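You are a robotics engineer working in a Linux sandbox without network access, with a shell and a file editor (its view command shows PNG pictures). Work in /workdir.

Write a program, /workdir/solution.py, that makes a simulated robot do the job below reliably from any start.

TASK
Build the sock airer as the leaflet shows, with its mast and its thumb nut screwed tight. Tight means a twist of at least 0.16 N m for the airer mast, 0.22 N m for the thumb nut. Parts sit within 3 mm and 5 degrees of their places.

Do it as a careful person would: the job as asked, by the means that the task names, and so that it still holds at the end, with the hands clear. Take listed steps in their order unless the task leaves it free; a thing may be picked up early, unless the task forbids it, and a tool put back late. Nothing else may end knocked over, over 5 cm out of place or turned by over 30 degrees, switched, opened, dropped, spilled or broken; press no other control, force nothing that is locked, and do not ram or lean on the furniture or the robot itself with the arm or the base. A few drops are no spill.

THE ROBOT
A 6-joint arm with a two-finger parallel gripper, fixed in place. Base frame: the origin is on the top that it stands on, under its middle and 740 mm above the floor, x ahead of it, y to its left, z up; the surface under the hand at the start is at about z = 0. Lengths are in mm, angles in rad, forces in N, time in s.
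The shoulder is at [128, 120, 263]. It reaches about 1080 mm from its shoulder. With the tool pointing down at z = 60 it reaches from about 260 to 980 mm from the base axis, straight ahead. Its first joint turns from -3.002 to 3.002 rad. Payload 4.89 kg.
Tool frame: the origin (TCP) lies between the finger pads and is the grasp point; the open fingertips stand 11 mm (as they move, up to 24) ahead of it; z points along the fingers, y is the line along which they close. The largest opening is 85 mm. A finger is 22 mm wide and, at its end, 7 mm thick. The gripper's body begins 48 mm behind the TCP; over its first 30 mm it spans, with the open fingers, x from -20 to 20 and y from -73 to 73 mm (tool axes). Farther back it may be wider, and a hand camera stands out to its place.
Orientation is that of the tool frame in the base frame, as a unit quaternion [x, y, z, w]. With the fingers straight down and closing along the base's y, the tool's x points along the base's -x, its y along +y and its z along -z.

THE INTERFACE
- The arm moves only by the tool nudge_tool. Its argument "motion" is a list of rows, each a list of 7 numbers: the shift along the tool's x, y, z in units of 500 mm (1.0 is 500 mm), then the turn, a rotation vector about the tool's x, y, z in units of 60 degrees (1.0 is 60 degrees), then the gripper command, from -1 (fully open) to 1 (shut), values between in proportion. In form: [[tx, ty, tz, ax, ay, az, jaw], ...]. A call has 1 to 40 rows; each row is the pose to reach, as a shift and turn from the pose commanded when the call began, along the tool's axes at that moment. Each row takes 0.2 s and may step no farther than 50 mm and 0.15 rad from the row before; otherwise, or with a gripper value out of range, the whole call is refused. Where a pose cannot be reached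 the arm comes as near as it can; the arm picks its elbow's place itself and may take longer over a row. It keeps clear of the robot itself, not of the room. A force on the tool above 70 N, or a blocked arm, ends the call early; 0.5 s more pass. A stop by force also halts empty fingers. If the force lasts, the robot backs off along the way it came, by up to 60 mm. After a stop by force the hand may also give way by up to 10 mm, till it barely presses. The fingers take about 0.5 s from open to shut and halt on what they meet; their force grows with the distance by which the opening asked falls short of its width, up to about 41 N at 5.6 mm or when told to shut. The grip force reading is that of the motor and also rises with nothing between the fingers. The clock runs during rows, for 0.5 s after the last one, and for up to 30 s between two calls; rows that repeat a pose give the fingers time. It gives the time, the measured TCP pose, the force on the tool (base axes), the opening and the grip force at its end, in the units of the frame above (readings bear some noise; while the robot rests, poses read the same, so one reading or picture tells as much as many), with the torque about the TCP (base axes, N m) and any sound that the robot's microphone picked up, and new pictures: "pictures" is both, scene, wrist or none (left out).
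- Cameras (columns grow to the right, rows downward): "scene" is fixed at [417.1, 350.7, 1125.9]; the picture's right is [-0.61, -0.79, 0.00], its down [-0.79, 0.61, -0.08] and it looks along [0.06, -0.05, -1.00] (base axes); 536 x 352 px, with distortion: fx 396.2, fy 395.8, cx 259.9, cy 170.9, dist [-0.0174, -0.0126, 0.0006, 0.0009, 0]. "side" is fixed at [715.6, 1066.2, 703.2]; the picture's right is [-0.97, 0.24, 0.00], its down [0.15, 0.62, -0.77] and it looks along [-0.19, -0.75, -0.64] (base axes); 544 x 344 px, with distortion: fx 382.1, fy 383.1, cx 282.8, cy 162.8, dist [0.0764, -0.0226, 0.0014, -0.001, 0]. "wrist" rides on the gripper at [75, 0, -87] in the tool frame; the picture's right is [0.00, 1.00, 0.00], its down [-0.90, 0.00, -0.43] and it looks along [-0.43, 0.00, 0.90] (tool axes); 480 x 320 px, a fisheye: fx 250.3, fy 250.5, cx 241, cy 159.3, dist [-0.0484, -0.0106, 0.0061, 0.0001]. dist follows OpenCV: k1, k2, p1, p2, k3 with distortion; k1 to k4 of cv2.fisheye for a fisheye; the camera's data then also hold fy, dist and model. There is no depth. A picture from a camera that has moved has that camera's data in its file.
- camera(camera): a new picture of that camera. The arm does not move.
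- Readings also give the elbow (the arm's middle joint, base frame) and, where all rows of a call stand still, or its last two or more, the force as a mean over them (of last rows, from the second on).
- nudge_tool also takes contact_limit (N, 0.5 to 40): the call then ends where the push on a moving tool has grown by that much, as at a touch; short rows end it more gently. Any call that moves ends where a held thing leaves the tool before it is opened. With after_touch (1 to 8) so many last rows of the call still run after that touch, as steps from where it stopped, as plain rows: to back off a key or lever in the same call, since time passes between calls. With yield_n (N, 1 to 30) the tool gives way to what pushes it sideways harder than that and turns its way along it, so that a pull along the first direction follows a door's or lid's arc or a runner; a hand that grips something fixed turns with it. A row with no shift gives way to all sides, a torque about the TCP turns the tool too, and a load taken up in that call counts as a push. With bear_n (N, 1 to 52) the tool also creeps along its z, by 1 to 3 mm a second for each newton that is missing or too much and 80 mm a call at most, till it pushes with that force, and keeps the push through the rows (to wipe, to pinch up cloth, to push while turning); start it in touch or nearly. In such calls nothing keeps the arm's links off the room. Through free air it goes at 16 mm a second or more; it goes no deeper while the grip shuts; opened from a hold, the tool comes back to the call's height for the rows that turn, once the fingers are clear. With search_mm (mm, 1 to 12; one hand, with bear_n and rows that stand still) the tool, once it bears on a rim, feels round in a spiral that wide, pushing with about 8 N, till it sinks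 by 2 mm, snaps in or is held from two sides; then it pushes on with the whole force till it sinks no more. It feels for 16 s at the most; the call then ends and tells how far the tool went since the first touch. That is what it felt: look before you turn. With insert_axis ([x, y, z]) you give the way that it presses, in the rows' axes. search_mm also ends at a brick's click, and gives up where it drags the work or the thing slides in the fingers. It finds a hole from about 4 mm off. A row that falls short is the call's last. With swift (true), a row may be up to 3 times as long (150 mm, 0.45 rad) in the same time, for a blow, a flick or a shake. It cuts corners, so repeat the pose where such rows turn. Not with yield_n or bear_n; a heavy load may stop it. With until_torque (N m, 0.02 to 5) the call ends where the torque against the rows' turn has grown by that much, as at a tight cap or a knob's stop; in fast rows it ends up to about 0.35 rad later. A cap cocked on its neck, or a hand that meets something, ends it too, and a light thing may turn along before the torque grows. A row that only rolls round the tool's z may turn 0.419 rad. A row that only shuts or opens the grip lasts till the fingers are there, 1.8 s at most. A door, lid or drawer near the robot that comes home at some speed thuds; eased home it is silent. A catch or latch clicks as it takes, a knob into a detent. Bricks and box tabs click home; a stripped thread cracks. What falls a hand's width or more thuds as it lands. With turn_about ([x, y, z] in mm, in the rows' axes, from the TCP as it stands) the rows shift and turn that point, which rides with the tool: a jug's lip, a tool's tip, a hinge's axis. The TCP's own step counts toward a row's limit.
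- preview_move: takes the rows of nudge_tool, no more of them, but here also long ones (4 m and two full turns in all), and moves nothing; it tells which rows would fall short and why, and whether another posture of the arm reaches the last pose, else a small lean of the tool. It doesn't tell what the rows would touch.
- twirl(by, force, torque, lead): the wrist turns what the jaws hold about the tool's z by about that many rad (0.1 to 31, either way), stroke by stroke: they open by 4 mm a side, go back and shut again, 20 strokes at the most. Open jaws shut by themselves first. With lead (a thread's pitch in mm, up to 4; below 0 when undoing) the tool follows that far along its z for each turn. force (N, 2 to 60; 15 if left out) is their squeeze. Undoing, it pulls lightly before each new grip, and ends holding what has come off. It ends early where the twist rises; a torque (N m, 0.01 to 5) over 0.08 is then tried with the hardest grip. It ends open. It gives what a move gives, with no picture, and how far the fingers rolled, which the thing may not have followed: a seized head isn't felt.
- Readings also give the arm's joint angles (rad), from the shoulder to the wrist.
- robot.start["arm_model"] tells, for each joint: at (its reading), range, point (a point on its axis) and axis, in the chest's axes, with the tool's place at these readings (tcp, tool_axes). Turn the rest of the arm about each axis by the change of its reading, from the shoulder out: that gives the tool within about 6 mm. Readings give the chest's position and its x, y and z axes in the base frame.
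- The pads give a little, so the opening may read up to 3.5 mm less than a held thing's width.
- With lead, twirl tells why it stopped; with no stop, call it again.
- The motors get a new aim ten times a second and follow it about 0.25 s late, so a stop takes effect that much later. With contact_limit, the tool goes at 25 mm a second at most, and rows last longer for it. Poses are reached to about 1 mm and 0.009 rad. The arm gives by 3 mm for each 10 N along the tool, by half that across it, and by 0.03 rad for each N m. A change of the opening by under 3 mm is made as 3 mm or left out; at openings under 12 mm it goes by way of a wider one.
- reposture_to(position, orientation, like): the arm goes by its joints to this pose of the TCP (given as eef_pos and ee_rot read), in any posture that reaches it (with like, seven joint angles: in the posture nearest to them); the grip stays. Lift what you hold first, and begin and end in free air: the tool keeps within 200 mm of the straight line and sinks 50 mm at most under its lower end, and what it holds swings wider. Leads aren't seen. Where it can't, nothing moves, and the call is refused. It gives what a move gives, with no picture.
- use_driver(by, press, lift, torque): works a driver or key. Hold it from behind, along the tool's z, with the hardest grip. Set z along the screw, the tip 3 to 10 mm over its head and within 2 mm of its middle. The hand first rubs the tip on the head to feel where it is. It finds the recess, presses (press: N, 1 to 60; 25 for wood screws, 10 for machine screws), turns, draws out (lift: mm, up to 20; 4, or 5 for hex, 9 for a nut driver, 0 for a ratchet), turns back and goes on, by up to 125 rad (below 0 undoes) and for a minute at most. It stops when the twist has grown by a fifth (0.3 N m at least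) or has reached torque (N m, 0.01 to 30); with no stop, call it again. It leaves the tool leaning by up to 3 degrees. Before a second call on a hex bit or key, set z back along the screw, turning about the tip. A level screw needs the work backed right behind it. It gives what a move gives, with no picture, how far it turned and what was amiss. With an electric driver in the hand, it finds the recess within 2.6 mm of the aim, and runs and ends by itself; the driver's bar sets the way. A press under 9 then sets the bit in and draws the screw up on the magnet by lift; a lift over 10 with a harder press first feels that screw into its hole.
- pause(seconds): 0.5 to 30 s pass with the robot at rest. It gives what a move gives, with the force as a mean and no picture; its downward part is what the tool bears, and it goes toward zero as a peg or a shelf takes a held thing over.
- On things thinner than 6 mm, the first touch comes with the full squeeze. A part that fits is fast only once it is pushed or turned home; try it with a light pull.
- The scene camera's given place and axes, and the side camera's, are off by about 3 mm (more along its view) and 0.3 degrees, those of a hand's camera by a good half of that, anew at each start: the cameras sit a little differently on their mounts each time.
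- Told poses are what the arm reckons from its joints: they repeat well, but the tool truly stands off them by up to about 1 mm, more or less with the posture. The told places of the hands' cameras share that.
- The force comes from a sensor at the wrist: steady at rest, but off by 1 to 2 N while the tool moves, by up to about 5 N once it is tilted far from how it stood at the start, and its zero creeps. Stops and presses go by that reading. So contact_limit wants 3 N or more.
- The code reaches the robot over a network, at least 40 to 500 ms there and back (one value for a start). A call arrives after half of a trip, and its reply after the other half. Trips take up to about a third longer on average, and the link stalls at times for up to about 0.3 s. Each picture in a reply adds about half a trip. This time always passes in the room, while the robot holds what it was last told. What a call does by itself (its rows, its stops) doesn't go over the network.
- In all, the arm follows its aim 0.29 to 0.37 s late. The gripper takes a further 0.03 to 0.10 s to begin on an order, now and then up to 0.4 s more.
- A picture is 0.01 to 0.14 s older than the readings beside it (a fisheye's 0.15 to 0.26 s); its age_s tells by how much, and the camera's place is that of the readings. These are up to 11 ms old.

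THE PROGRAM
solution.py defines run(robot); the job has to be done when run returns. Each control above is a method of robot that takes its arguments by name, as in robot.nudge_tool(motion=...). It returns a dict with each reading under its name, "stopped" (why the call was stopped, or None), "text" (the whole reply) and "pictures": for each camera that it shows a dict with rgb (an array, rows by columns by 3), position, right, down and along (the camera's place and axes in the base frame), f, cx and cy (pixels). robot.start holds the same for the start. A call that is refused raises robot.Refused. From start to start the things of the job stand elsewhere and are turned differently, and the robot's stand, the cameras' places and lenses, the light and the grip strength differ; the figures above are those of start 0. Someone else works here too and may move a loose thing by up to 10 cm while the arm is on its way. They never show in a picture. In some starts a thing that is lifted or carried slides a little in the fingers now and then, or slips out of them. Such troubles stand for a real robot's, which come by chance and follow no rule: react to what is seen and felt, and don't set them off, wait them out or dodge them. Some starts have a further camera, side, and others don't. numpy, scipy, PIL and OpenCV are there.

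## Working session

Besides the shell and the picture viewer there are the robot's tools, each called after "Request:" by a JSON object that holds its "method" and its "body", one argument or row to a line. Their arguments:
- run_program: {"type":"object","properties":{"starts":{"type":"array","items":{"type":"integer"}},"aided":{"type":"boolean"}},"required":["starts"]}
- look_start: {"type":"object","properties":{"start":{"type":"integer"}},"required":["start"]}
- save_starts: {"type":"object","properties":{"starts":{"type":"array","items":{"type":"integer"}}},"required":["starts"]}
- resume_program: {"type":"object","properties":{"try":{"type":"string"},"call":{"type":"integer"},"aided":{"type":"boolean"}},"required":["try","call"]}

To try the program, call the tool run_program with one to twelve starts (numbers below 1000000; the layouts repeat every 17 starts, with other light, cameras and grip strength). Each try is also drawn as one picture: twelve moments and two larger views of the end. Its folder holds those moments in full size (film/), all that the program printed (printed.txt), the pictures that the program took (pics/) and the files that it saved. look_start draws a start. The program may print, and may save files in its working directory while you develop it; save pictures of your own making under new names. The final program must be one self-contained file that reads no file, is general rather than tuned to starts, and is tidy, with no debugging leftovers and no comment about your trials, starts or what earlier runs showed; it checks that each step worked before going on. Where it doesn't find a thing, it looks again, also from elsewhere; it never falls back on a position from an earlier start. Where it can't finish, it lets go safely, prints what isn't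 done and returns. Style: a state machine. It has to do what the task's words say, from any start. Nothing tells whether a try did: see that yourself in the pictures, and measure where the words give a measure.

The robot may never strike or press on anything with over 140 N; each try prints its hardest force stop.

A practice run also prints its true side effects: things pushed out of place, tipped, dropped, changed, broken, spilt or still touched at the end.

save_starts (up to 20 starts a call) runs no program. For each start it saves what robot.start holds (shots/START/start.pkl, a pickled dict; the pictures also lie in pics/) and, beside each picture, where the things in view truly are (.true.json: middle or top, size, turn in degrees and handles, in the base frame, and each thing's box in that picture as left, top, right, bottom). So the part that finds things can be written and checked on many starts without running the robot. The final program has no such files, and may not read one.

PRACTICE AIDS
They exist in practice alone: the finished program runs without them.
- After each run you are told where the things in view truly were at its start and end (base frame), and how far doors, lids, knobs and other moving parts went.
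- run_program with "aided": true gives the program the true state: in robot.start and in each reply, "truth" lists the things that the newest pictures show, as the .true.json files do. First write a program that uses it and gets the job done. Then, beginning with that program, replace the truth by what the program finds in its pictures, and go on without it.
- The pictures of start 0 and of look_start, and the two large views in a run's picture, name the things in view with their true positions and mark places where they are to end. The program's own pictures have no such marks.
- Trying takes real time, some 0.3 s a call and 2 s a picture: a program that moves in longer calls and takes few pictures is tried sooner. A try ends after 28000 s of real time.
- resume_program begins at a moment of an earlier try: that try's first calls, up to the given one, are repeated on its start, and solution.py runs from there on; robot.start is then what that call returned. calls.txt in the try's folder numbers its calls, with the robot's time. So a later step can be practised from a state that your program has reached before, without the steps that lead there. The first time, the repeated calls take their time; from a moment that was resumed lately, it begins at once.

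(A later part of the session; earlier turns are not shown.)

```bash
cd /workdir; cat src/hand.py src/debug.py e5.py; cat lg.py
```

```text
# ---------------------------------------------------------------- the robot

ROW_SHIFT, ROW_TURN, CALL_ROWS, CALL_TURN = 45.0, 0.13, 40, 2.5


class Trouble(Exception):
    """A step did not go as it should."""


class OutOfReach(Trouble):
    """The arm would not go where it was sent."""


class Slipped(Trouble):
    """The load has left the fingers."""


class Hand:
    """The arm with its fingers, and the cameras."""

    def __init__(self, robot):
        self.robot, self.kinematics = robot, Kinematics(robot.start)
        self.opening, self.least_width = FULL_OPENING, 0.0
        self.read(robot.start)
        self.told_mount = self.mount = self.pose.inv() @ told_camera(robot.start["pictures"]["wrist"])
        self.random = np.random.default_rng(0)

    @property
    def holding(self):
        return self.least_width > 0

    def read(self, reply):
        self.pose = Pose(reply["eef_pos"], Rotation.from_quat(reply["ee_rot"]).as_matrix())
        self.joints = np.array(reply["joint angles"])[ARM_JOINTS]
        self.width, self.stopped = reply["gripper_width"], reply["stopped"] or ""
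        if self.width < self.least_width:
            self.least_width = 0.0
            raise Slipped("it slipped out of the fingers")
        return reply

    def nudge(self, poses, **options):
        jaw = 1 - 2 * self.opening / FULL_OPENING
        steps = [self.pose.inv() @ pose for pose in poses]
        rows = [[*step.p / 500, *rotvec(step.R) / (math.pi / 3), jaw] for step in steps]
        self.read(self.robot.nudge_tool(motion=np.array(rows).tolist(), **options))

    def run_through(self, path, shift, **options):
        """Goes through poses in rows of a given length. Tells whether it was stopped on the way."""
        poses = [self.pose]
        for goal in path:
            last = poses[-1]
            distance, angle = last.gap(goal)
            count = max(1, math.ceil(distance / shift), math.ceil(angle / ROW_TURN))
            poses += [last.toward(goal, (i + 1) / count) for i in range(count)]
        poses = poses[1:] + [poses[-1]]
        while poses:
            batch = list(itertools.takewhile(lambda pose: self.pose.gap(pose)[1] < CALL_TURN, poses[:CALL_ROWS]))
            for rows in (batch, [batch[-1]] * 2):
                self.nudge(rows, **options)
                if self.stopped:
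                    return True
                distance, angle = self.pose.gap(batch[-1])
                if distance < 3 and angle < 0.018:
                    break
            else:
                raise OutOfReach("the arm fell short")
            poses = poses[len(batch):]
        return False

    def move(self, *path):
        if self.run_through(path, ROW_SHIFT):
            raise Trouble(self.stopped)

    def touch(self, goal, force=5.0):
        """Creeps toward a pose. Tells whether it met something."""
        return self.run_through([goal], 6, contact_limit=force)

    def settle(self, goal, point, tolerance):
        """Brings a point that rides with the tool over its goal; small tilts free joints that stick."""
        for attempt in range(10):
            miss = self.pose(point) - goal(point)
            if math.hypot(*miss[:2]) < tolerance and abs(miss[2]) < 1 and self.pose.gap(goal)[1] < 0.015:
                return
            tilt = self.random.uniform(-0.005, 0.005, 3) * (attempt > 0)
            self.move(goal @ Pose(point, turn(tilt)) @ Pose(-point))

    def search(self, down, force, width):
        """Feels round for the hole, then pushes home. Tells whether it found the hole."""
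        self.nudge([self.pose] * 3, bear_n=force, search_mm=width, insert_axis=(self.pose.R.T @ down).tolist())
        return "held from two sides" in self.stopped

    def shut_on(self, least, most):
        """Grips with full force. Tells whether the fingers hold something of a width between those given."""
        self.opening = 0.0
        self.nudge([self.pose] * 2)
        if least < self.width < most:
            self.least_width = min(least, self.width - 3)
        return self.holding

    def open_to(self, opening):
        self.opening, self.least_width = opening, 0.0
        self.nudge([self.pose] * 2)

    def twirl(self, angle, torque):
        """Screws on what stands between the fingers. Gives how far they rolled, and whether it became tight."""
        reply = self.read(self.robot.twirl(by=angle, force=15, torque=torque, lead=math.copysign(PITCH, angle)))
        self.opening = self.width
        return float(reply["fingers rolled"]), "rose to the torque" in self.stopped

    def wrist_view(self):
        picture = self.robot.camera(camera="wrist")["pictures"]["wrist"]
        tool = Pose(self.pose.p, told_camera(picture).R @ self.told_mount.R.T)
        view = View(picture, tool @ self.mount, tool)
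        view.hide_hand(self.width)
        return view

    def scene_view(self):
        view = View(self.robot.camera(camera="scene")["pictures"]["scene"])
        cube = np.array(list(itertools.product((-1, 1), repeat=3)))
        joints = [self.kinematics.origin * (1, 1, 0), *self.kinematics.chain(self.joints)[1], self.pose.p]
        for first, second in zip(joints, joints[1:]):
            view.hide(np.vstack([first + LINK_RADIUS * cube, second + LINK_RADIUS * cube]))
        view.hide(self.pose(hand_balls(FULL_OPENING)[:, :3]), 8)
        return view


# ================= debug wrapper (dev only)
import pickle, time, traceback
np.set_printoptions(suppress=True, linewidth=200, precision=2)
LOG = []
def _true(truth, part):
    c = [t for t in truth or [] if t['name'].endswith(part.kind.name)]
    if not c or part.pose is None: return None
    lo, hi = part.kind.shape.edges[:, 0].min(0), part.kind.shape.edges[:, 0].max(0)
    mid = part.pose({'mast': (0, 0, 97), 'arm': (53, 0, 11), 'nut': (0, 0, 12.5), 'foot': (0, 0, 25)}.get(part.kind.name, (lo + hi) / 2))
    t = min(c, key=lambda t: np.linalg.norm(mid - t['centre']))
    return '%s tilt %s' % ((mid - t['centre']).round(1), t['tilt'])
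class Spy:
    def __init__(s, robot): s.r, s.start, s.Refused, s.n, s.truth, s.last = robot, robot.start, robot.Refused, 0, robot.start.get('truth'), None
    def __getattr__(s, name):
        def call(**kw):
            o = getattr(s.r, name)(**kw); s.n += 1; s.last = o
            if name == 'camera': s.truth = o.get('truth')
            s.trace.append((s.n, name, {k: v for k, v in kw.items() if k != 'motion'}, {k: v for k, v in o.items() if k in ('time', 'eef_pos', 'contact_force', 'torque', 'gripper_width', 'stopped')}, ' / '.join(l for l in o['text'].split('\n') if not l.startswith(('time','eef_pos','ee_rot','contact_force','torque','gripper_','joint','elbow','chest','stopped','picture')))[:400]))
            return o
        return call
    trace = []
def _view(e):
    pic = dict(e['pic']); pic['rgb'] = cv2.imdecode(pic['rgb'], 1)
    v = View(pic, Pose(*e['cam']), e['tool'] and Pose(*e['tool'])); v.usable = cv2.imdecode(e['usable'], 0).astype(np.float32); return v
def _restore(job, folder, call):
    L, _ = pickle.load(open('/workdir/runs/%s/log.pkl' % folder, 'rb')); room = job.room
    def put(e):
        for p, (n, fitted, pose) in zip(room.parts, e['parts']): p.fitted, p.pose = fitted, pose and Pose(*pose)
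    put([e for e in L if e['state'] == 'CALIBRATE'][0]); sv = [_view(e) for e in L if e['state'] == 'SURVEY']; e = [e for e in L if e['tool']][-1]
    for v in sv: v.camera = v.tool @ Pose(*e['tool']).inv() @ Pose(*e['cam']) if v.tool else v.camera
    room.furnish(find_racks(sv, room.kinematics.origin), sv)
    e = [e for e in L if e['call'] <= call and e['tool']][-1]; put(e); job.hand.mount = Pose(*e['tool']).inv() @ Pose(*e['cam'])
    for a in room.of_kind(ARM):
        if a.fitted: room.build_in(a, a.pose)
    job.hand.opening = job.hand.width; job.survey = lambda: State.CHOOSE
def run(robot):
    resumed = 'arm_model' not in robot.start or robot.start.get('time', 0) > 5
    if resumed:
        folder, call, exp = open('/workdir/resume.txt').read().split()
        first = pickle.load(open('/workdir/shots/%d/start.pkl' % (int(folder.split('start')[1]) % 17), 'rb'))
        robot.start.update(robot.pause(seconds=0.5)); robot.start['arm_model'] = first['arm_model']
        robot.start['pictures'] = {c: robot.camera(camera=c)['pictures'][c] for c in ('scene', 'wrist')}
    spy = Spy(robot); job = Job(spy)
    if resumed: _restore(job, folder, int(call))
    g = globals(); now = ['']; t0 = time.time()
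    out = open('log.txt', 'w')
    def say(*a): print(*a, file=out, flush=True)
    fs = g['fit_shape']
    def fit_shape_(view, shape, pose, slack, stages=WIDE, about=None):
        f = fs(view, shape, pose, slack, stages, about)
        if LOG: LOG[-1]['fits'].append((getattr(shape, 'tag', 'crown'), pose.p, pose.R, f.pose.p, f.pose.R, f.share, f.count))
        say('      fit', getattr(shape, 'tag', 'crown'), '%.2f %d' % (f.share, f.count), 'moved', f.pose.p - pose.p, np.degrees(rotvec(f.pose.R @ pose.R.T)).round(1), 'at', f.pose.p.round(1))
        return f
    ffa = g['fit_fallen_arm']
    def ffa_(views, last):
        t = time.time(); f = ffa(views, last); R = f.pose.R
        LOG[-1]['fallen'] = (len(views), last.p, last.R, f.pose.p, f.pose.R)
        say('      fallen %.2f %d' % (f.share, f.count), 'mid', f.pose(BAR_MIDDLE).round(), 'x', R[:, 0], 'z', R[:, 2], 'tilt %.0f' % np.degrees(np.arccos(R[2, 2])), 'truth', _true(spy.truth, Part(ARM, f.pose)), '%.0f s' % (time.time() - t)); return f
    g['fit_fallen_arm'] = ffa_
    for k in (FOOT, DISH, MAST, ARM, DISC, NUT): k.shape.tag = k.name
    LEAFLET.tag = 'leaflet'; BOARD_FACE.tag = 'board'; BAR.tag = 'arm'; TANG_END.tag = 'tang'; g['fit_shape'] = fit_shape_
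    for name in ('wrist_view', 'scene_view'):
        def viewer(f=getattr(job.hand, name), name=name):
            v = f(); pic = dict(v.lens); pic['rgb'] = cv2.imencode('.png', pic['rgb'])[1]
            LOG.append(dict(pic=pic, cam=(v.camera.p, v.camera.R), tool=v.tool and (v.tool.p, v.tool.R), width=job.hand.width, state=now[0], part=job.part.kind.name, truth=spy.truth, fits=[], call=spy.n, usable=cv2.imencode('.png', v.usable.astype(np.uint8))[1],
                            parts=[(p.kind.name, p.fitted, p.pose and (p.pose.p, p.pose.R)) for p in job.room.parts], grip=job.grip and (job.grip.pose.p, job.grip.pose.R)))
            say('    view', len(LOG) - 1, name, 'call', spy.n, 'tcp', job.hand.pose.p); return v
        setattr(job.hand, name, viewer)
    for st in State:
        if st is State.DONE: continue
        def state(f=getattr(job, st.name.lower()), st=st):
            now[0] = st.name; say(st.name, job.part.kind.name, 'call', spy.n, 't %.0f' % (time.time() - t0)); n0 = len(spy.trace)
            try: return f()
            except Exception as e:
                say('  TROUBLE', repr(e))
                if not isinstance(e, Trouble): say(traceback.format_exc())
                raise
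            finally:
                for n, name, kw, o, tail in spy.trace[n0:]:
                    if name != 'camera' and (o.get('stopped') or 'sound' in tail or 'leant' in tail or 'hear' in tail or 'search_mm' in kw or name == 'twirl'): say('    #%d' % n, name, o['eef_pos'], 'F', o['contact_force'], 'w', o['gripper_width'], '|', (str(o.get('stopped') or '')[:75] + (' // ' + tail.replace('\n', ' / ')[:150] if name == 'twirl' or 'sound' in tail or 'hear' in tail or 'search_mm' in kw else '')), 'SEARCH' * ('search_mm' in kw))
                if st is State.SURVEY:
                    for p in job.room.parts: say('   ', p.kind.name, p.pose and p.pose.p.round())
                    say('    fixtures', len(job.room.fixtures), [job.room.frame.inv()(s.pose.p).round() for s in job.room.fixtures[6:7] + job.room.backdrop[-1:]] if job.room.frame else '')
                if st is State.CALIBRATE: d = job.hand.told_mount.inv() @ job.hand.mount; say('    mount', d.p, rotvec(d.R) * 1000)
                if st is State.GRASP and job.grip: say('    grip', job.grip.pose.p, job.grip.pose.R[:, 2], 'open', job.grip.opening, 'cost %.1f' % job.grip.cost, 'w', job.hand.width, 'aside', job.aside, 'rough', job.grip.rough)
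                if st in (State.AIM,) and job.grip: say('    grip', job.grip.pose.p, job.grip.pose.R[:, 2], 'seat', job.seat and job.seat.p)
                if st in (State.INSERT,): say('    over seat %.1f' % job.height_over_seat(), 'miss', (((job.hand.pose @ job.grip.pose.inv()).p - job.seat.p) @ job.seat.R)[:2])
                if spy.truth and st in (State.CHECK, State.SCREW): say('    vs truth', _true(spy.truth, job.part), 'foot', _true(spy.truth, job.room.foot))
        setattr(job, st.name.lower(), state)
    try:
        if resumed and exp != '-': exec(open('/workdir/' + exp).read(), dict(g, job=job, say=say, spy=spy, _true=_true))
        elif not resumed and open('/workdir/inject.txt').read().strip(): exec(open('/workdir/' + open('/workdir/inject.txt').read().strip()).read(), dict(g, job=job, say=say, spy=spy, _true=_true))
        else: job.run()
    finally:
        pickle.dump((LOG, spy.trace), open('log.pkl', 'wb')); print('calls', spy.n, 'views', len(LOG), 'real %.0f s' % (time.time() - t0))
# practice only: let parts go during the carry, then see how the recovery does
import os, builtins
hand,room=job.hand,job.room
rng=np.random.default_rng(int.from_bytes(os.urandom(4),'little'))
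P=eval(open('/workdir/drop.txt').read())
aim0,choose0,nudge0=job.aim,job.choose,hand.nudge
seen=set(); open_=[]
def where(part):
    t=[]
    for cam in ('scene','wrist'):
        spy.camera(camera=cam); t+=[x for x in spy.truth or [] if x['name'].endswith(part.kind.name)]
    known=[o.pose((53,0,11)) for o in room.others(part) if o.kind is part.kind]
    t=[x for x in t if all(np.linalg.norm(k-x['centre'])>14 for k in known)]
    if not t: return 'unseen'
    x=t[0]; c=np.array(x['centre']); return 'r %.0f z %.0f tilt %d frame %s'%(math.hypot(*(c-room.foot.pose.p)[:2]),c[2],x['tilt'],room.frame.inv()(c)[:2].round())
def aim():
    part=job.part
    if part in seen or rng.random()>=P.get(part.kind.name,0): seen.add(part); return aim0()
    seen.add(part); R=rng.uniform(*P['R'])
    def nudge(poses,**o):
        d=[math.hypot(*(p.p-room.foot.pose.p)[:2]) for p in poses]
        if min(d)>R and len(poses)==CALL_ROWS: return nudge0(poses,**o)
        k=next((i for i,x in enumerate(d) if x<=R and i>2),len(d)-1); k=max(k-1,0)
        op=min(85,hand.width+25); steps=[hand.pose.inv()@p for p in poses[:k+2]]
        rows=[[*s.p/500,*rotvec(s.R)/(math.pi/3),1.0 if i<k else 1-2*op/85] for i,s in enumerate(steps)]; rows+=[rows[-1]]
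        hand.least_width=0; hand.opening=op; hand.read(spy.nudge_tool(motion=np.array(rows).tolist())); spy.pause(seconds=2)
        msg='DROP %s at r %.0f z %.0f arms %d view %d -> %s'%(part.kind.name,d[k],poses[k].p[2],6-len(room.open_pockets()),len(LOG),where(part))
        say('  '+msg); open_.append((part,msg,spy.n)); raise Slipped('test')
    hand.nudge=nudge
    try: return aim0()
    finally: hand.nudge=nudge0
def choose():
    for item in list(open_):
        if item[0].fitted: say('  OUTCOME ok',item[0].troubles,item[1]); open_.remove(item)
    if all(p.fitted for p in room.parts if P.get(p.kind.name)): return State.DONE
    return choose0()
def give_up():
    part=job.part; job.missing=None; job.vain_searches=0; job.vain_places=[]
    item=[i for i in open_ if i[0] is part]; say('  OUTCOME FAIL',part.troubles,item[0][1] if item else part.kind.name,'| call',item and item[0][2],'| now',where(part))
    if item: open_.remove(item[0])
    if hand.holding or part.kind not in (ARM,DISC): return State.DONE
    room.parts.remove(part); job.rise(); return State.CHOOSE
job.aim,job.choose,job.give_up=aim,choose,give_up
run.__globals__['print']=lambda *a,**k: builtins.print(*a,**k) if (k or a[0]=='calls') else None
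job.run()
from dev import *
S=loadsrc('kin','vision','parts','plan','hand','job'); globals().update(S)
np.set_printoptions(suppress=True,linewidth=200,precision=2)
KINDS={k.name:k for k in (FOOT,DISH,MAST,CROWN,ARM,DISC,NUT)}
KINDS['tang']=Kind('tang',TANG_END,solids=ARM.solids)
def load(run):
    run=str(run); a,_,b=run.partition('_'); d=glob.glob(f'/workdir/runs/{int(a):03d}_start{b or "*"}')[0]; return pickle.load(open(d+'/log.pkl','rb'))
def view_of(e):
    pic=dict(e['pic']); pic['rgb']=cv2.imdecode(pic['rgb'],1)
    v=View(pic,Pose(*e['cam']),e['tool'] and Pose(*e['tool']))
    if e['tool']: v.hide_hand(e['width'])
    else: v.usable=cv2.imdecode(e['usable'],0).astype(np.float32)
    return v
def show(e,i=-1,scale=3,margin=25):
    v=view_of(e); f=e['fits'][i]; return overlay(S,v,KINDS[f[0]].shape,Pose(f[3],f[4]),scale=scale,margin=margin)
def whole(e): return cv2.imdecode(e['pic']['rgb'],1)[:,:,::-1].copy()
def main():
    L,_=load(sys.argv[1]); ims=[]
    for a in sys.argv[2:]:
        if ':' in a: n,i=a.split(':'); ims.append(show(L[int(n)],int(i)))
        else: ims.append(whole(L[int(a)]))
    mont(ims,'v/a.png',scale=1,cols=min(len(ims),4 if ':' in sys.argv[2] else 2))
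def survey_views(L):
    e=[e for e in L if e['tool']][-1]; mount=Pose(*e['tool']).inv()@Pose(*e['cam']); views=[view_of(e) for e in L if e['state']=='SURVEY']
    for v in views:
        if v.tool: v.camera=v.tool@mount
    return views
def room_at(run,i):
    L,_=load(run); st=pickle.load(open('/workdir/shots/%d/start.pkl'%(int(run.split('_')[1])%17),'rb')); room=Room(Kinematics(st))
    def put(e):
        for p,(n,fitted,pose) in zip(room.parts,e['parts']): p.fitted,p.pose=fitted,pose and Pose(*pose)
    sv=survey_views(L); room.furnish(find_racks(sv,room.kinematics.origin),sv); put(L[i])
    for a in room.of_kind(ARM):
        if a.fitted: room.build_in(a,a.pose)
    return L,room
def worst(room,part,tool,op):
    sp=room.space(op,part); q=room.kinematics.solve(tool)
    if q is None: return 'unreachable'
    d=distances(sp.solids,tool(sp.balls[:,:3]))-sp.balls[:,3]; i=np.unravel_index((d/sp.comfort[:,None]).argmin(),d.shape)
    return 'cost %.1f q %s hand gap %.1f ball %s solid at %s high %s'%(sp.cost(tool),q.round(2),d[i],sp.balls[i[1]].round(),sp.solids[0][i[0]].round(),sp.solids[3][i[0]])
if __name__=='__main__': main()
```

```bash
cd /workdir; for r in 8 11; do echo "=== $r"; grep -E "DROP|OUTCOME|TROUBLE|fallen|rough True|^SET_ASIDE|leant|over seat" runs/047_start$r/log.txt | cut -c1-190 | awk '/DROP arm/{f=1} /DROP disc/{f=0} f' | head -90; done
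```

```text
=== 8
  DROP arm at r 99 z 320 arms 0 view 64 -> r 226 z 18 tilt 136 frame [244. 103.]
  TROUBLE Slipped('test')
      fallen 0.00 0 mid [440.  52.  25.] x [0.8  0.61 0.01] z [-0.01 -0.    1.  ] tilt 0 truth [ 65.3 122.6 -22.7] tilt 0 0 s
  TROUBLE Missing('the arm is not where it was')
      fallen 0.82 1029 mid [ 455. -124.    5.] x [0.69 0.72 0.01] z [-0.49  0.48 -0.73] tilt 137 truth [ 0.7 -0.3 -2.7] tilt 136 3 s
      fallen 0.73 911 mid [ 456. -123.    5.] x [0.7  0.72 0.01] z [-0.5   0.49 -0.72] tilt 136 truth [ 1.4 -0.  -2.7] tilt 136 2 s
    grip [  0.   -21.75   0.81] [0.   0.71 0.71] open 26 cost 6.0 w 11.8 aside True rough True
SET_ASIDE arm call 265 t 584
    over seat -0.8 miss [ 0.24 -0.12]
  DROP arm at r 129 z 320 arms 1 view 94 -> r 184 z 10 tilt 106 frame [ 159. -190.]
  TROUBLE Slipped('test')
      fallen 0.00 0 mid [498. -34.  28.] x [ 0.79 -0.61  0.06] z [-0.05  0.04  1.  ] tilt 3 truth [  67.1 -169.6 -169.8] tilt 6 0 s
  TROUBLE Missing('the arm is not where it was')
      fallen 0.65 829 mid [316. 152.   9.] x [ 0.98 -0.21 -0.01] z [-0.12 -0.62  0.78] tilt 39 truth [  4.   23.1 -11.5] tilt 106 2 s
      fallen 0.84 1057 mid [317. 149.   8.] x [ 0.98 -0.21  0.  ] z [ 0.2   0.94 -0.26] tilt 105 truth [-0.2 -0.5  1.7] tilt 106 3 s
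    grip [  0.   -23.31  12.32] [ 0.    0.94 -0.34] open 26 cost 5.0 w 11.8 aside True rough True
SET_ASIDE arm call 361 t 763
  DROP arm at r 171 z 320 arms 1 view 120 -> r 138 z 4 tilt 90 frame [-74. -54.]
  TROUBLE Slipped('test')
      fallen 0.84 892 mid [564. 199.   4.] x [ 0.75 -0.66  0.  ] z [-0.66 -0.75  0.  ] tilt 90 truth [-0.9  3.1 -0. ] tilt 90 2 s
    grip [61.13 23.78 24.75] [-0.5  -0.87 -0.  ] open 26 cost 4.2 w 14.1 aside True rough True
SET_ASIDE arm call 396 t 830
  DROP arm at r 197 z 320 arms 1 view 128 -> r 153 z 4 tilt 90 frame [-82. -83.]
  TROUBLE Slipped('test')
      fallen 0.80 753 mid [548. 225.   4.] x [ 0.6 -0.8  0. ] z [-0.8 -0.6  0. ] tilt 90 truth [-0.5  1.7 -0. ] tilt 90 2 s
    grip [ 9.56 19.03 24.75] [ 0.87 -0.5  -0.  ] open 26 cost 6.2 w 14.1 aside True rough True
SET_ASIDE arm call 430 t 894
    over seat -2.4 miss [0.05 0.34]
      fallen 0.66 829 mid [235. 270.   4.] x [-0.87 -0.5   0.  ] z [-0.5   0.87  0.  ] tilt 90 truth [ 0.8  0.5 -0. ] tilt 90 3 s
    grip [ 0.   22.46 18.13] [-0.   -0.77 -0.64] open 26 cost 5.0 w 11.8 aside True rough True
SET_ASIDE arm call 489 t 1002
      fallen 0.77 979 mid [604. 441.   4.] x [-0.5  -0.87  0.  ] z [ 0.87 -0.5   0.  ] tilt 90 truth [-0.4  0.1 -0. ] tilt 90 2 s
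    grip [  0.   -22.46  18.13] [ 0.    0.77 -0.64] open 26 cost 5.0 w 8.9 aside True rough True
SET_ASIDE arm call 511 t 1054
      fallen 0.63 793 mid [235. 271.  32.] x [0.96 0.27 0.  ] z [ 0.18 -0.64  0.75] tilt 42 truth [-3.8  8.6  0.6] tilt 0 3 s
    over seat -6.2 miss [ 0.59 -0.01]
  OUTCOME ok 3 DROP arm at r 197 z 320 arms 1 view 128 -> r 153 z 4 tilt 90 frame [-82. -83.]
      fallen 0.70 869 mid [348. 386.   4.] x [1. 0. 0.] z [-0.  1.  0.] tilt 90 truth [-0.4  0.9 -0. ] tilt 90 3 s
    grip [  0.   -22.46  18.13] [ 0.    0.77 -0.64] open 26 cost 5.0 w 11.8 aside True rough True
SET_ASIDE arm call 567 t 1170
      fallen 0.91 1137 mid [608. 444.  34.] x [0.97 0.25 0.  ] z [0. 0. 1.] tilt 0 truth [-0.2  1.2 -1. ] tilt 0 4 s
    over seat -2.9 miss [ 0.45 -0.13]
  OUTCOME ok 3 DROP arm at r 171 z 320 arms 1 view 120 -> r 138 z 4 tilt 90 frame [-74. -54.]
      fallen 0.84 1057 mid [502. 540.   4.] x [0.5  0.87 0.  ] z [-0.87  0.5   0.  ] tilt 90 truth [-0.   0.6 -0. ] tilt 90 2 s
    grip [  0.   -22.46  18.13] [ 0.    0.77 -0.64] open 26 cost 5.0 w 11.8 aside True rough True
SET_ASIDE arm call 618 t 1276
      fallen 0.67 850 mid [349. 386.  34.] x [-1.   -0.01  0.  ] z [0. 0. 1.] tilt 0 truth [ 1.3  1.1 -1. ] tilt 0 2 s
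  TROUBLE Slipped('it slipped out of the fingers')
      fallen 0.75 925 mid [507. 305.   4.] x [-0.15  0.99  0.  ] z [0.99 0.15 0.  ] tilt 90 truth [ 1.   0.6 -0. ] tilt 90 3 s
    grip [26.63 23.78 24.75] [-0.5  -0.87 -0.  ] open 26 cost 4.2 w 14.1 aside True rough True
SET_ASIDE arm call 659 t 1366
      fallen 0.86 1085 mid [504. 540.  34.] x [0.5  0.86 0.  ] z [0. 0. 1.] tilt 0 truth [ 0.5  0.6 -1. ] tilt 0 2 s
    over seat -1.5 miss [-0.07  0.01]
  OUTCOME ok 4 DROP arm at r 99 z 320 arms 0 view 64 -> r 226 z 18 tilt 136 frame [244. 103.]
      fallen 0.73 914 mid [349. 386.   4.] x [-0.5   0.87  0.  ] z [0.87 0.5  0.  ] tilt 90 truth [-0.2  0.9 -0. ] tilt 90 3 s
    grip [ 0.   21.75 19.19] [-0.   -0.71 -0.71] open 26 cost 5.0 w 11.8 aside True rough True
SET_ASIDE arm call 708 t 1467
      fallen 0.76 960 mid [504. 541.  34.] x [1.   0.02 0.  ] z [0. 0. 1.] tilt 0 truth [ 0.4  1.4 -1. ] tilt 0 2 s
  TROUBLE Slipped('it slipped out of the fingers')
      fallen 0.00 0 mid [531. 485.  25.] x [ 0.99 -0.13 -0.  ] z [ 0.   -0.01  1.  ] tilt 0 truth [195.5 -54.8 -10.1] tilt 0 0 s
  TROUBLE Missing('the arm is not where it was')
      fallen 0.00 0 mid [1087.  438.   47.] x [0.95 0.32 0.  ] z [0. 0. 1.] tilt 0 truth [ 531.3  313.  -153.5] tilt 3 0 s
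  TROUBLE Trouble('the arm is nowhere to be seen')
  TROUBLE Trouble('the arm is nowhere to be seen')
  TROUBLE Trouble('the arm is nowhere to be seen')
  TROUBLE Trouble('the arm is nowhere to be seen')
  OUTCOME FAIL 13 DROP arm at r 129 z 320 arms 1 view 94 -> r 184 z 10 tilt 106 frame [ 159. -190.] | call 304 | now r 473 z 21 tilt 0 frame [-141. -459.]
=== 11
  DROP arm at r 199 z 320 arms 1 view 62 -> r 146 z 4 tilt 90 frame [ 102. -148.]
  TROUBLE Slipped('test')
      fallen 0.85 948 mid [462. 153.   4.] x [ 0.57 -0.82  0.  ] z [0.82 0.57 0.  ] tilt 90 truth [-1.5  0.4 -0. ] tilt 90 2 s
    grip [ 23.48 -23.53  24.75] [-0.26  0.97 -0.  ] open 26 cost 3.2 w 13.9 aside True rough True
SET_ASIDE arm call 223 t 530
    over seat -0.8 miss [-0.07 -0.06]
  DROP arm at r 128 z 320 arms 2 view 74 -> r 252 z 4 tilt 90 frame [122. -24.]
  TROUBLE Slipped('test')
      fallen 0.00 0 mid [452. 202.  25.] x [-0.13  0.99  0.01] z [-0.02 -0.01  1.  ] tilt 1 truth [-73.6 159.2   7.3] tilt 90 0 s
  TROUBLE Missing('the arm is not where it was')
      fallen 0.93 1166 mid [515.  35.   4.] x [ 0.72 -0.69  0.  ] z [-0.69 -0.72  0.  ] tilt 90 truth [-1.1  1.5 -0. ] tilt 90 3 s
      fallen 0.90 1133 mid [516.  35.   4.] x [ 0.72 -0.69  0.  ] z [-0.69 -0.72  0.  ] tilt 90 truth [-1.   1.5 -0. ] tilt 90 2 s
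    grip [20.5  21.5  24.75] [ 0. -1. -0.] open 26 cost 2.2 w 13.9 aside True rough True
SET_ASIDE arm call 315 t 707
    over seat 0.8 miss [-0.22  0.44]
  DROP arm at r 72 z 320 arms 3 view 104 -> r 92 z 23 tilt 88 frame [ -81. -169.]
  TROUBLE Slipped('test')
      fallen 0.74 904 mid [565. 302.  25.] x [ 0.94  0.07 -0.32] z [-0.04  0.99  0.11] tilt 83 truth [-0.7 -0.5  0.4] tilt 88 2 s
    grip [ 57.98 -14.87  39.62] [-0.26  0.68 -0.68] open 26 cost 5.3 w 8.4 aside True rough True
SET_ASIDE arm call 370 t 825
      fallen 0.79 987 mid [247. 213.   4.] x [-0.88  0.47  0.  ] z [0.47 0.88 0.  ] tilt 90 truth [-0.9  0.  -0. ] tilt 90 2 s
    grip [17.52 23.53 24.75] [ 0.26 -0.97 -0.  ] open 26 cost 3.2 w 13.9 aside True rough True
SET_ASIDE arm call 393 t 889
      fallen 0.84 1061 mid [557. 521.   4.] x [ 1.   -0.01  0.  ] z [0.01 1.   0.  ] tilt 90 truth [-1.3 -0.3 -0. ] tilt 90 3 s
    grip [  0.   -22.46  18.13] [ 0.    0.77 -0.64] open 26 cost 5.0 w 11.9 aside True rough True
SET_ASIDE arm call 413 t 936
      fallen 0.91 1145 mid [684. 395.   4.] x [0. 1. 0.] z [ 1. -0.  0.] tilt 90 truth [-2.1  0.6 -0. ] tilt 90 4 s
    grip [ 0.   22.46 18.13] [-0.   -0.77 -0.64] open 26 cost 5.0 w 11.9 aside True rough True
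SET_ASIDE arm call 435 t 991
      fallen 0.87 1097 mid [248. 211.   8.] x [-0.87 -0.5  -0.01] z [-0.5   0.86  0.15] tilt 82 truth [-1.3 -0.8  2.3] tilt 90 3 s
    grip [ 0.   22.46 18.13] [-0.   -0.77 -0.64] open 26 cost 5.0 w 11.9 aside True rough True
SET_ASIDE arm call 456 t 1042
  TROUBLE Slipped('it slipped out of the fingers')
      fallen 0.90 1128 mid [226. 251.   4.] x [-0.88 -0.48  0.  ] z [-0.48  0.88  0.  ] tilt 90 truth [-0.5 -1.1 -0. ] tilt 90 3 s
    grip [ 0.   22.46 18.13] [-0.   -0.77 -0.64] open 26 cost 5.0 w 11.9 aside True rough True
SET_ASIDE arm call 475 t 1078
      fallen 0.92 1157 mid [556. 522.  34.] x [-0.87 -0.5   0.  ] z [0. 0. 1.] tilt 0 truth [-1.9  0.2 -1. ] tilt 0 2 s
    grip [20.5   0.   43.75] [ 0.  0. -1.] open 26 cost 1.3 w 8.1 aside True rough True
SET_ASIDE arm call 496 t 1130
      fallen 0.75 954 mid [558. 522.  34.] x [ 1.   -0.01  0.  ] z [0. 0. 1.] tilt 0 truth [-1.4 -0.6 -1. ] tilt 0 2 s
  TROUBLE Trouble('it has swung in the fingers')
SET_ASIDE arm call 523 t 1191
      fallen 0.94 1180 mid [727. 495.  34.] x [0.87 0.5  0.  ] z [0. 0. 1.] tilt 0 truth [-1.3  0.8 -1. ] tilt 0 3 s
    over seat -0.4 miss [ 0.23 -0.17]
  OUTCOME ok 4 DROP arm at r 128 z 320 arms 2 view 74 -> r 252 z 4 tilt 90 frame [122. -24.]
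  TROUBLE OutOfReach('the arm fell short')
  TROUBLE OutOfReach('the arm fell short')
  TROUBLE OutOfReach('the arm fell short')
  TROUBLE OutOfReach('the arm fell short')
  TROUBLE OutOfReach('the arm fell short')
  TROUBLE OutOfReach('the arm fell short')
  TROUBLE OutOfReach('the arm fell short')
  TROUBLE OutOfReach('the arm fell short')
  TROUBLE OutOfReach('the arm fell short')
  OUTCOME FAIL 14 DROP arm at r 72 z 320 arms 3 view 104 -> r 92 z 23 tilt 88 frame [ -81. -169.] | call 351 | now r 241 z 21 tilt 0 frame [ 199. -341.]
      fallen 0.93 1172 mid [558. 520.  34.] x [-0.5   0.87  0.  ] z [0. 0. 1.] tilt 0 truth [-1.5  0.5 -1. ] tilt 0 3 s
    over seat -0.3 miss [-0.41  0.09]
  OUTCOME ok 6 DROP arm at r 199 z 320 arms 1 view 62 -> r 146 z 4 tilt 90 frame [ 102. -148.]
```

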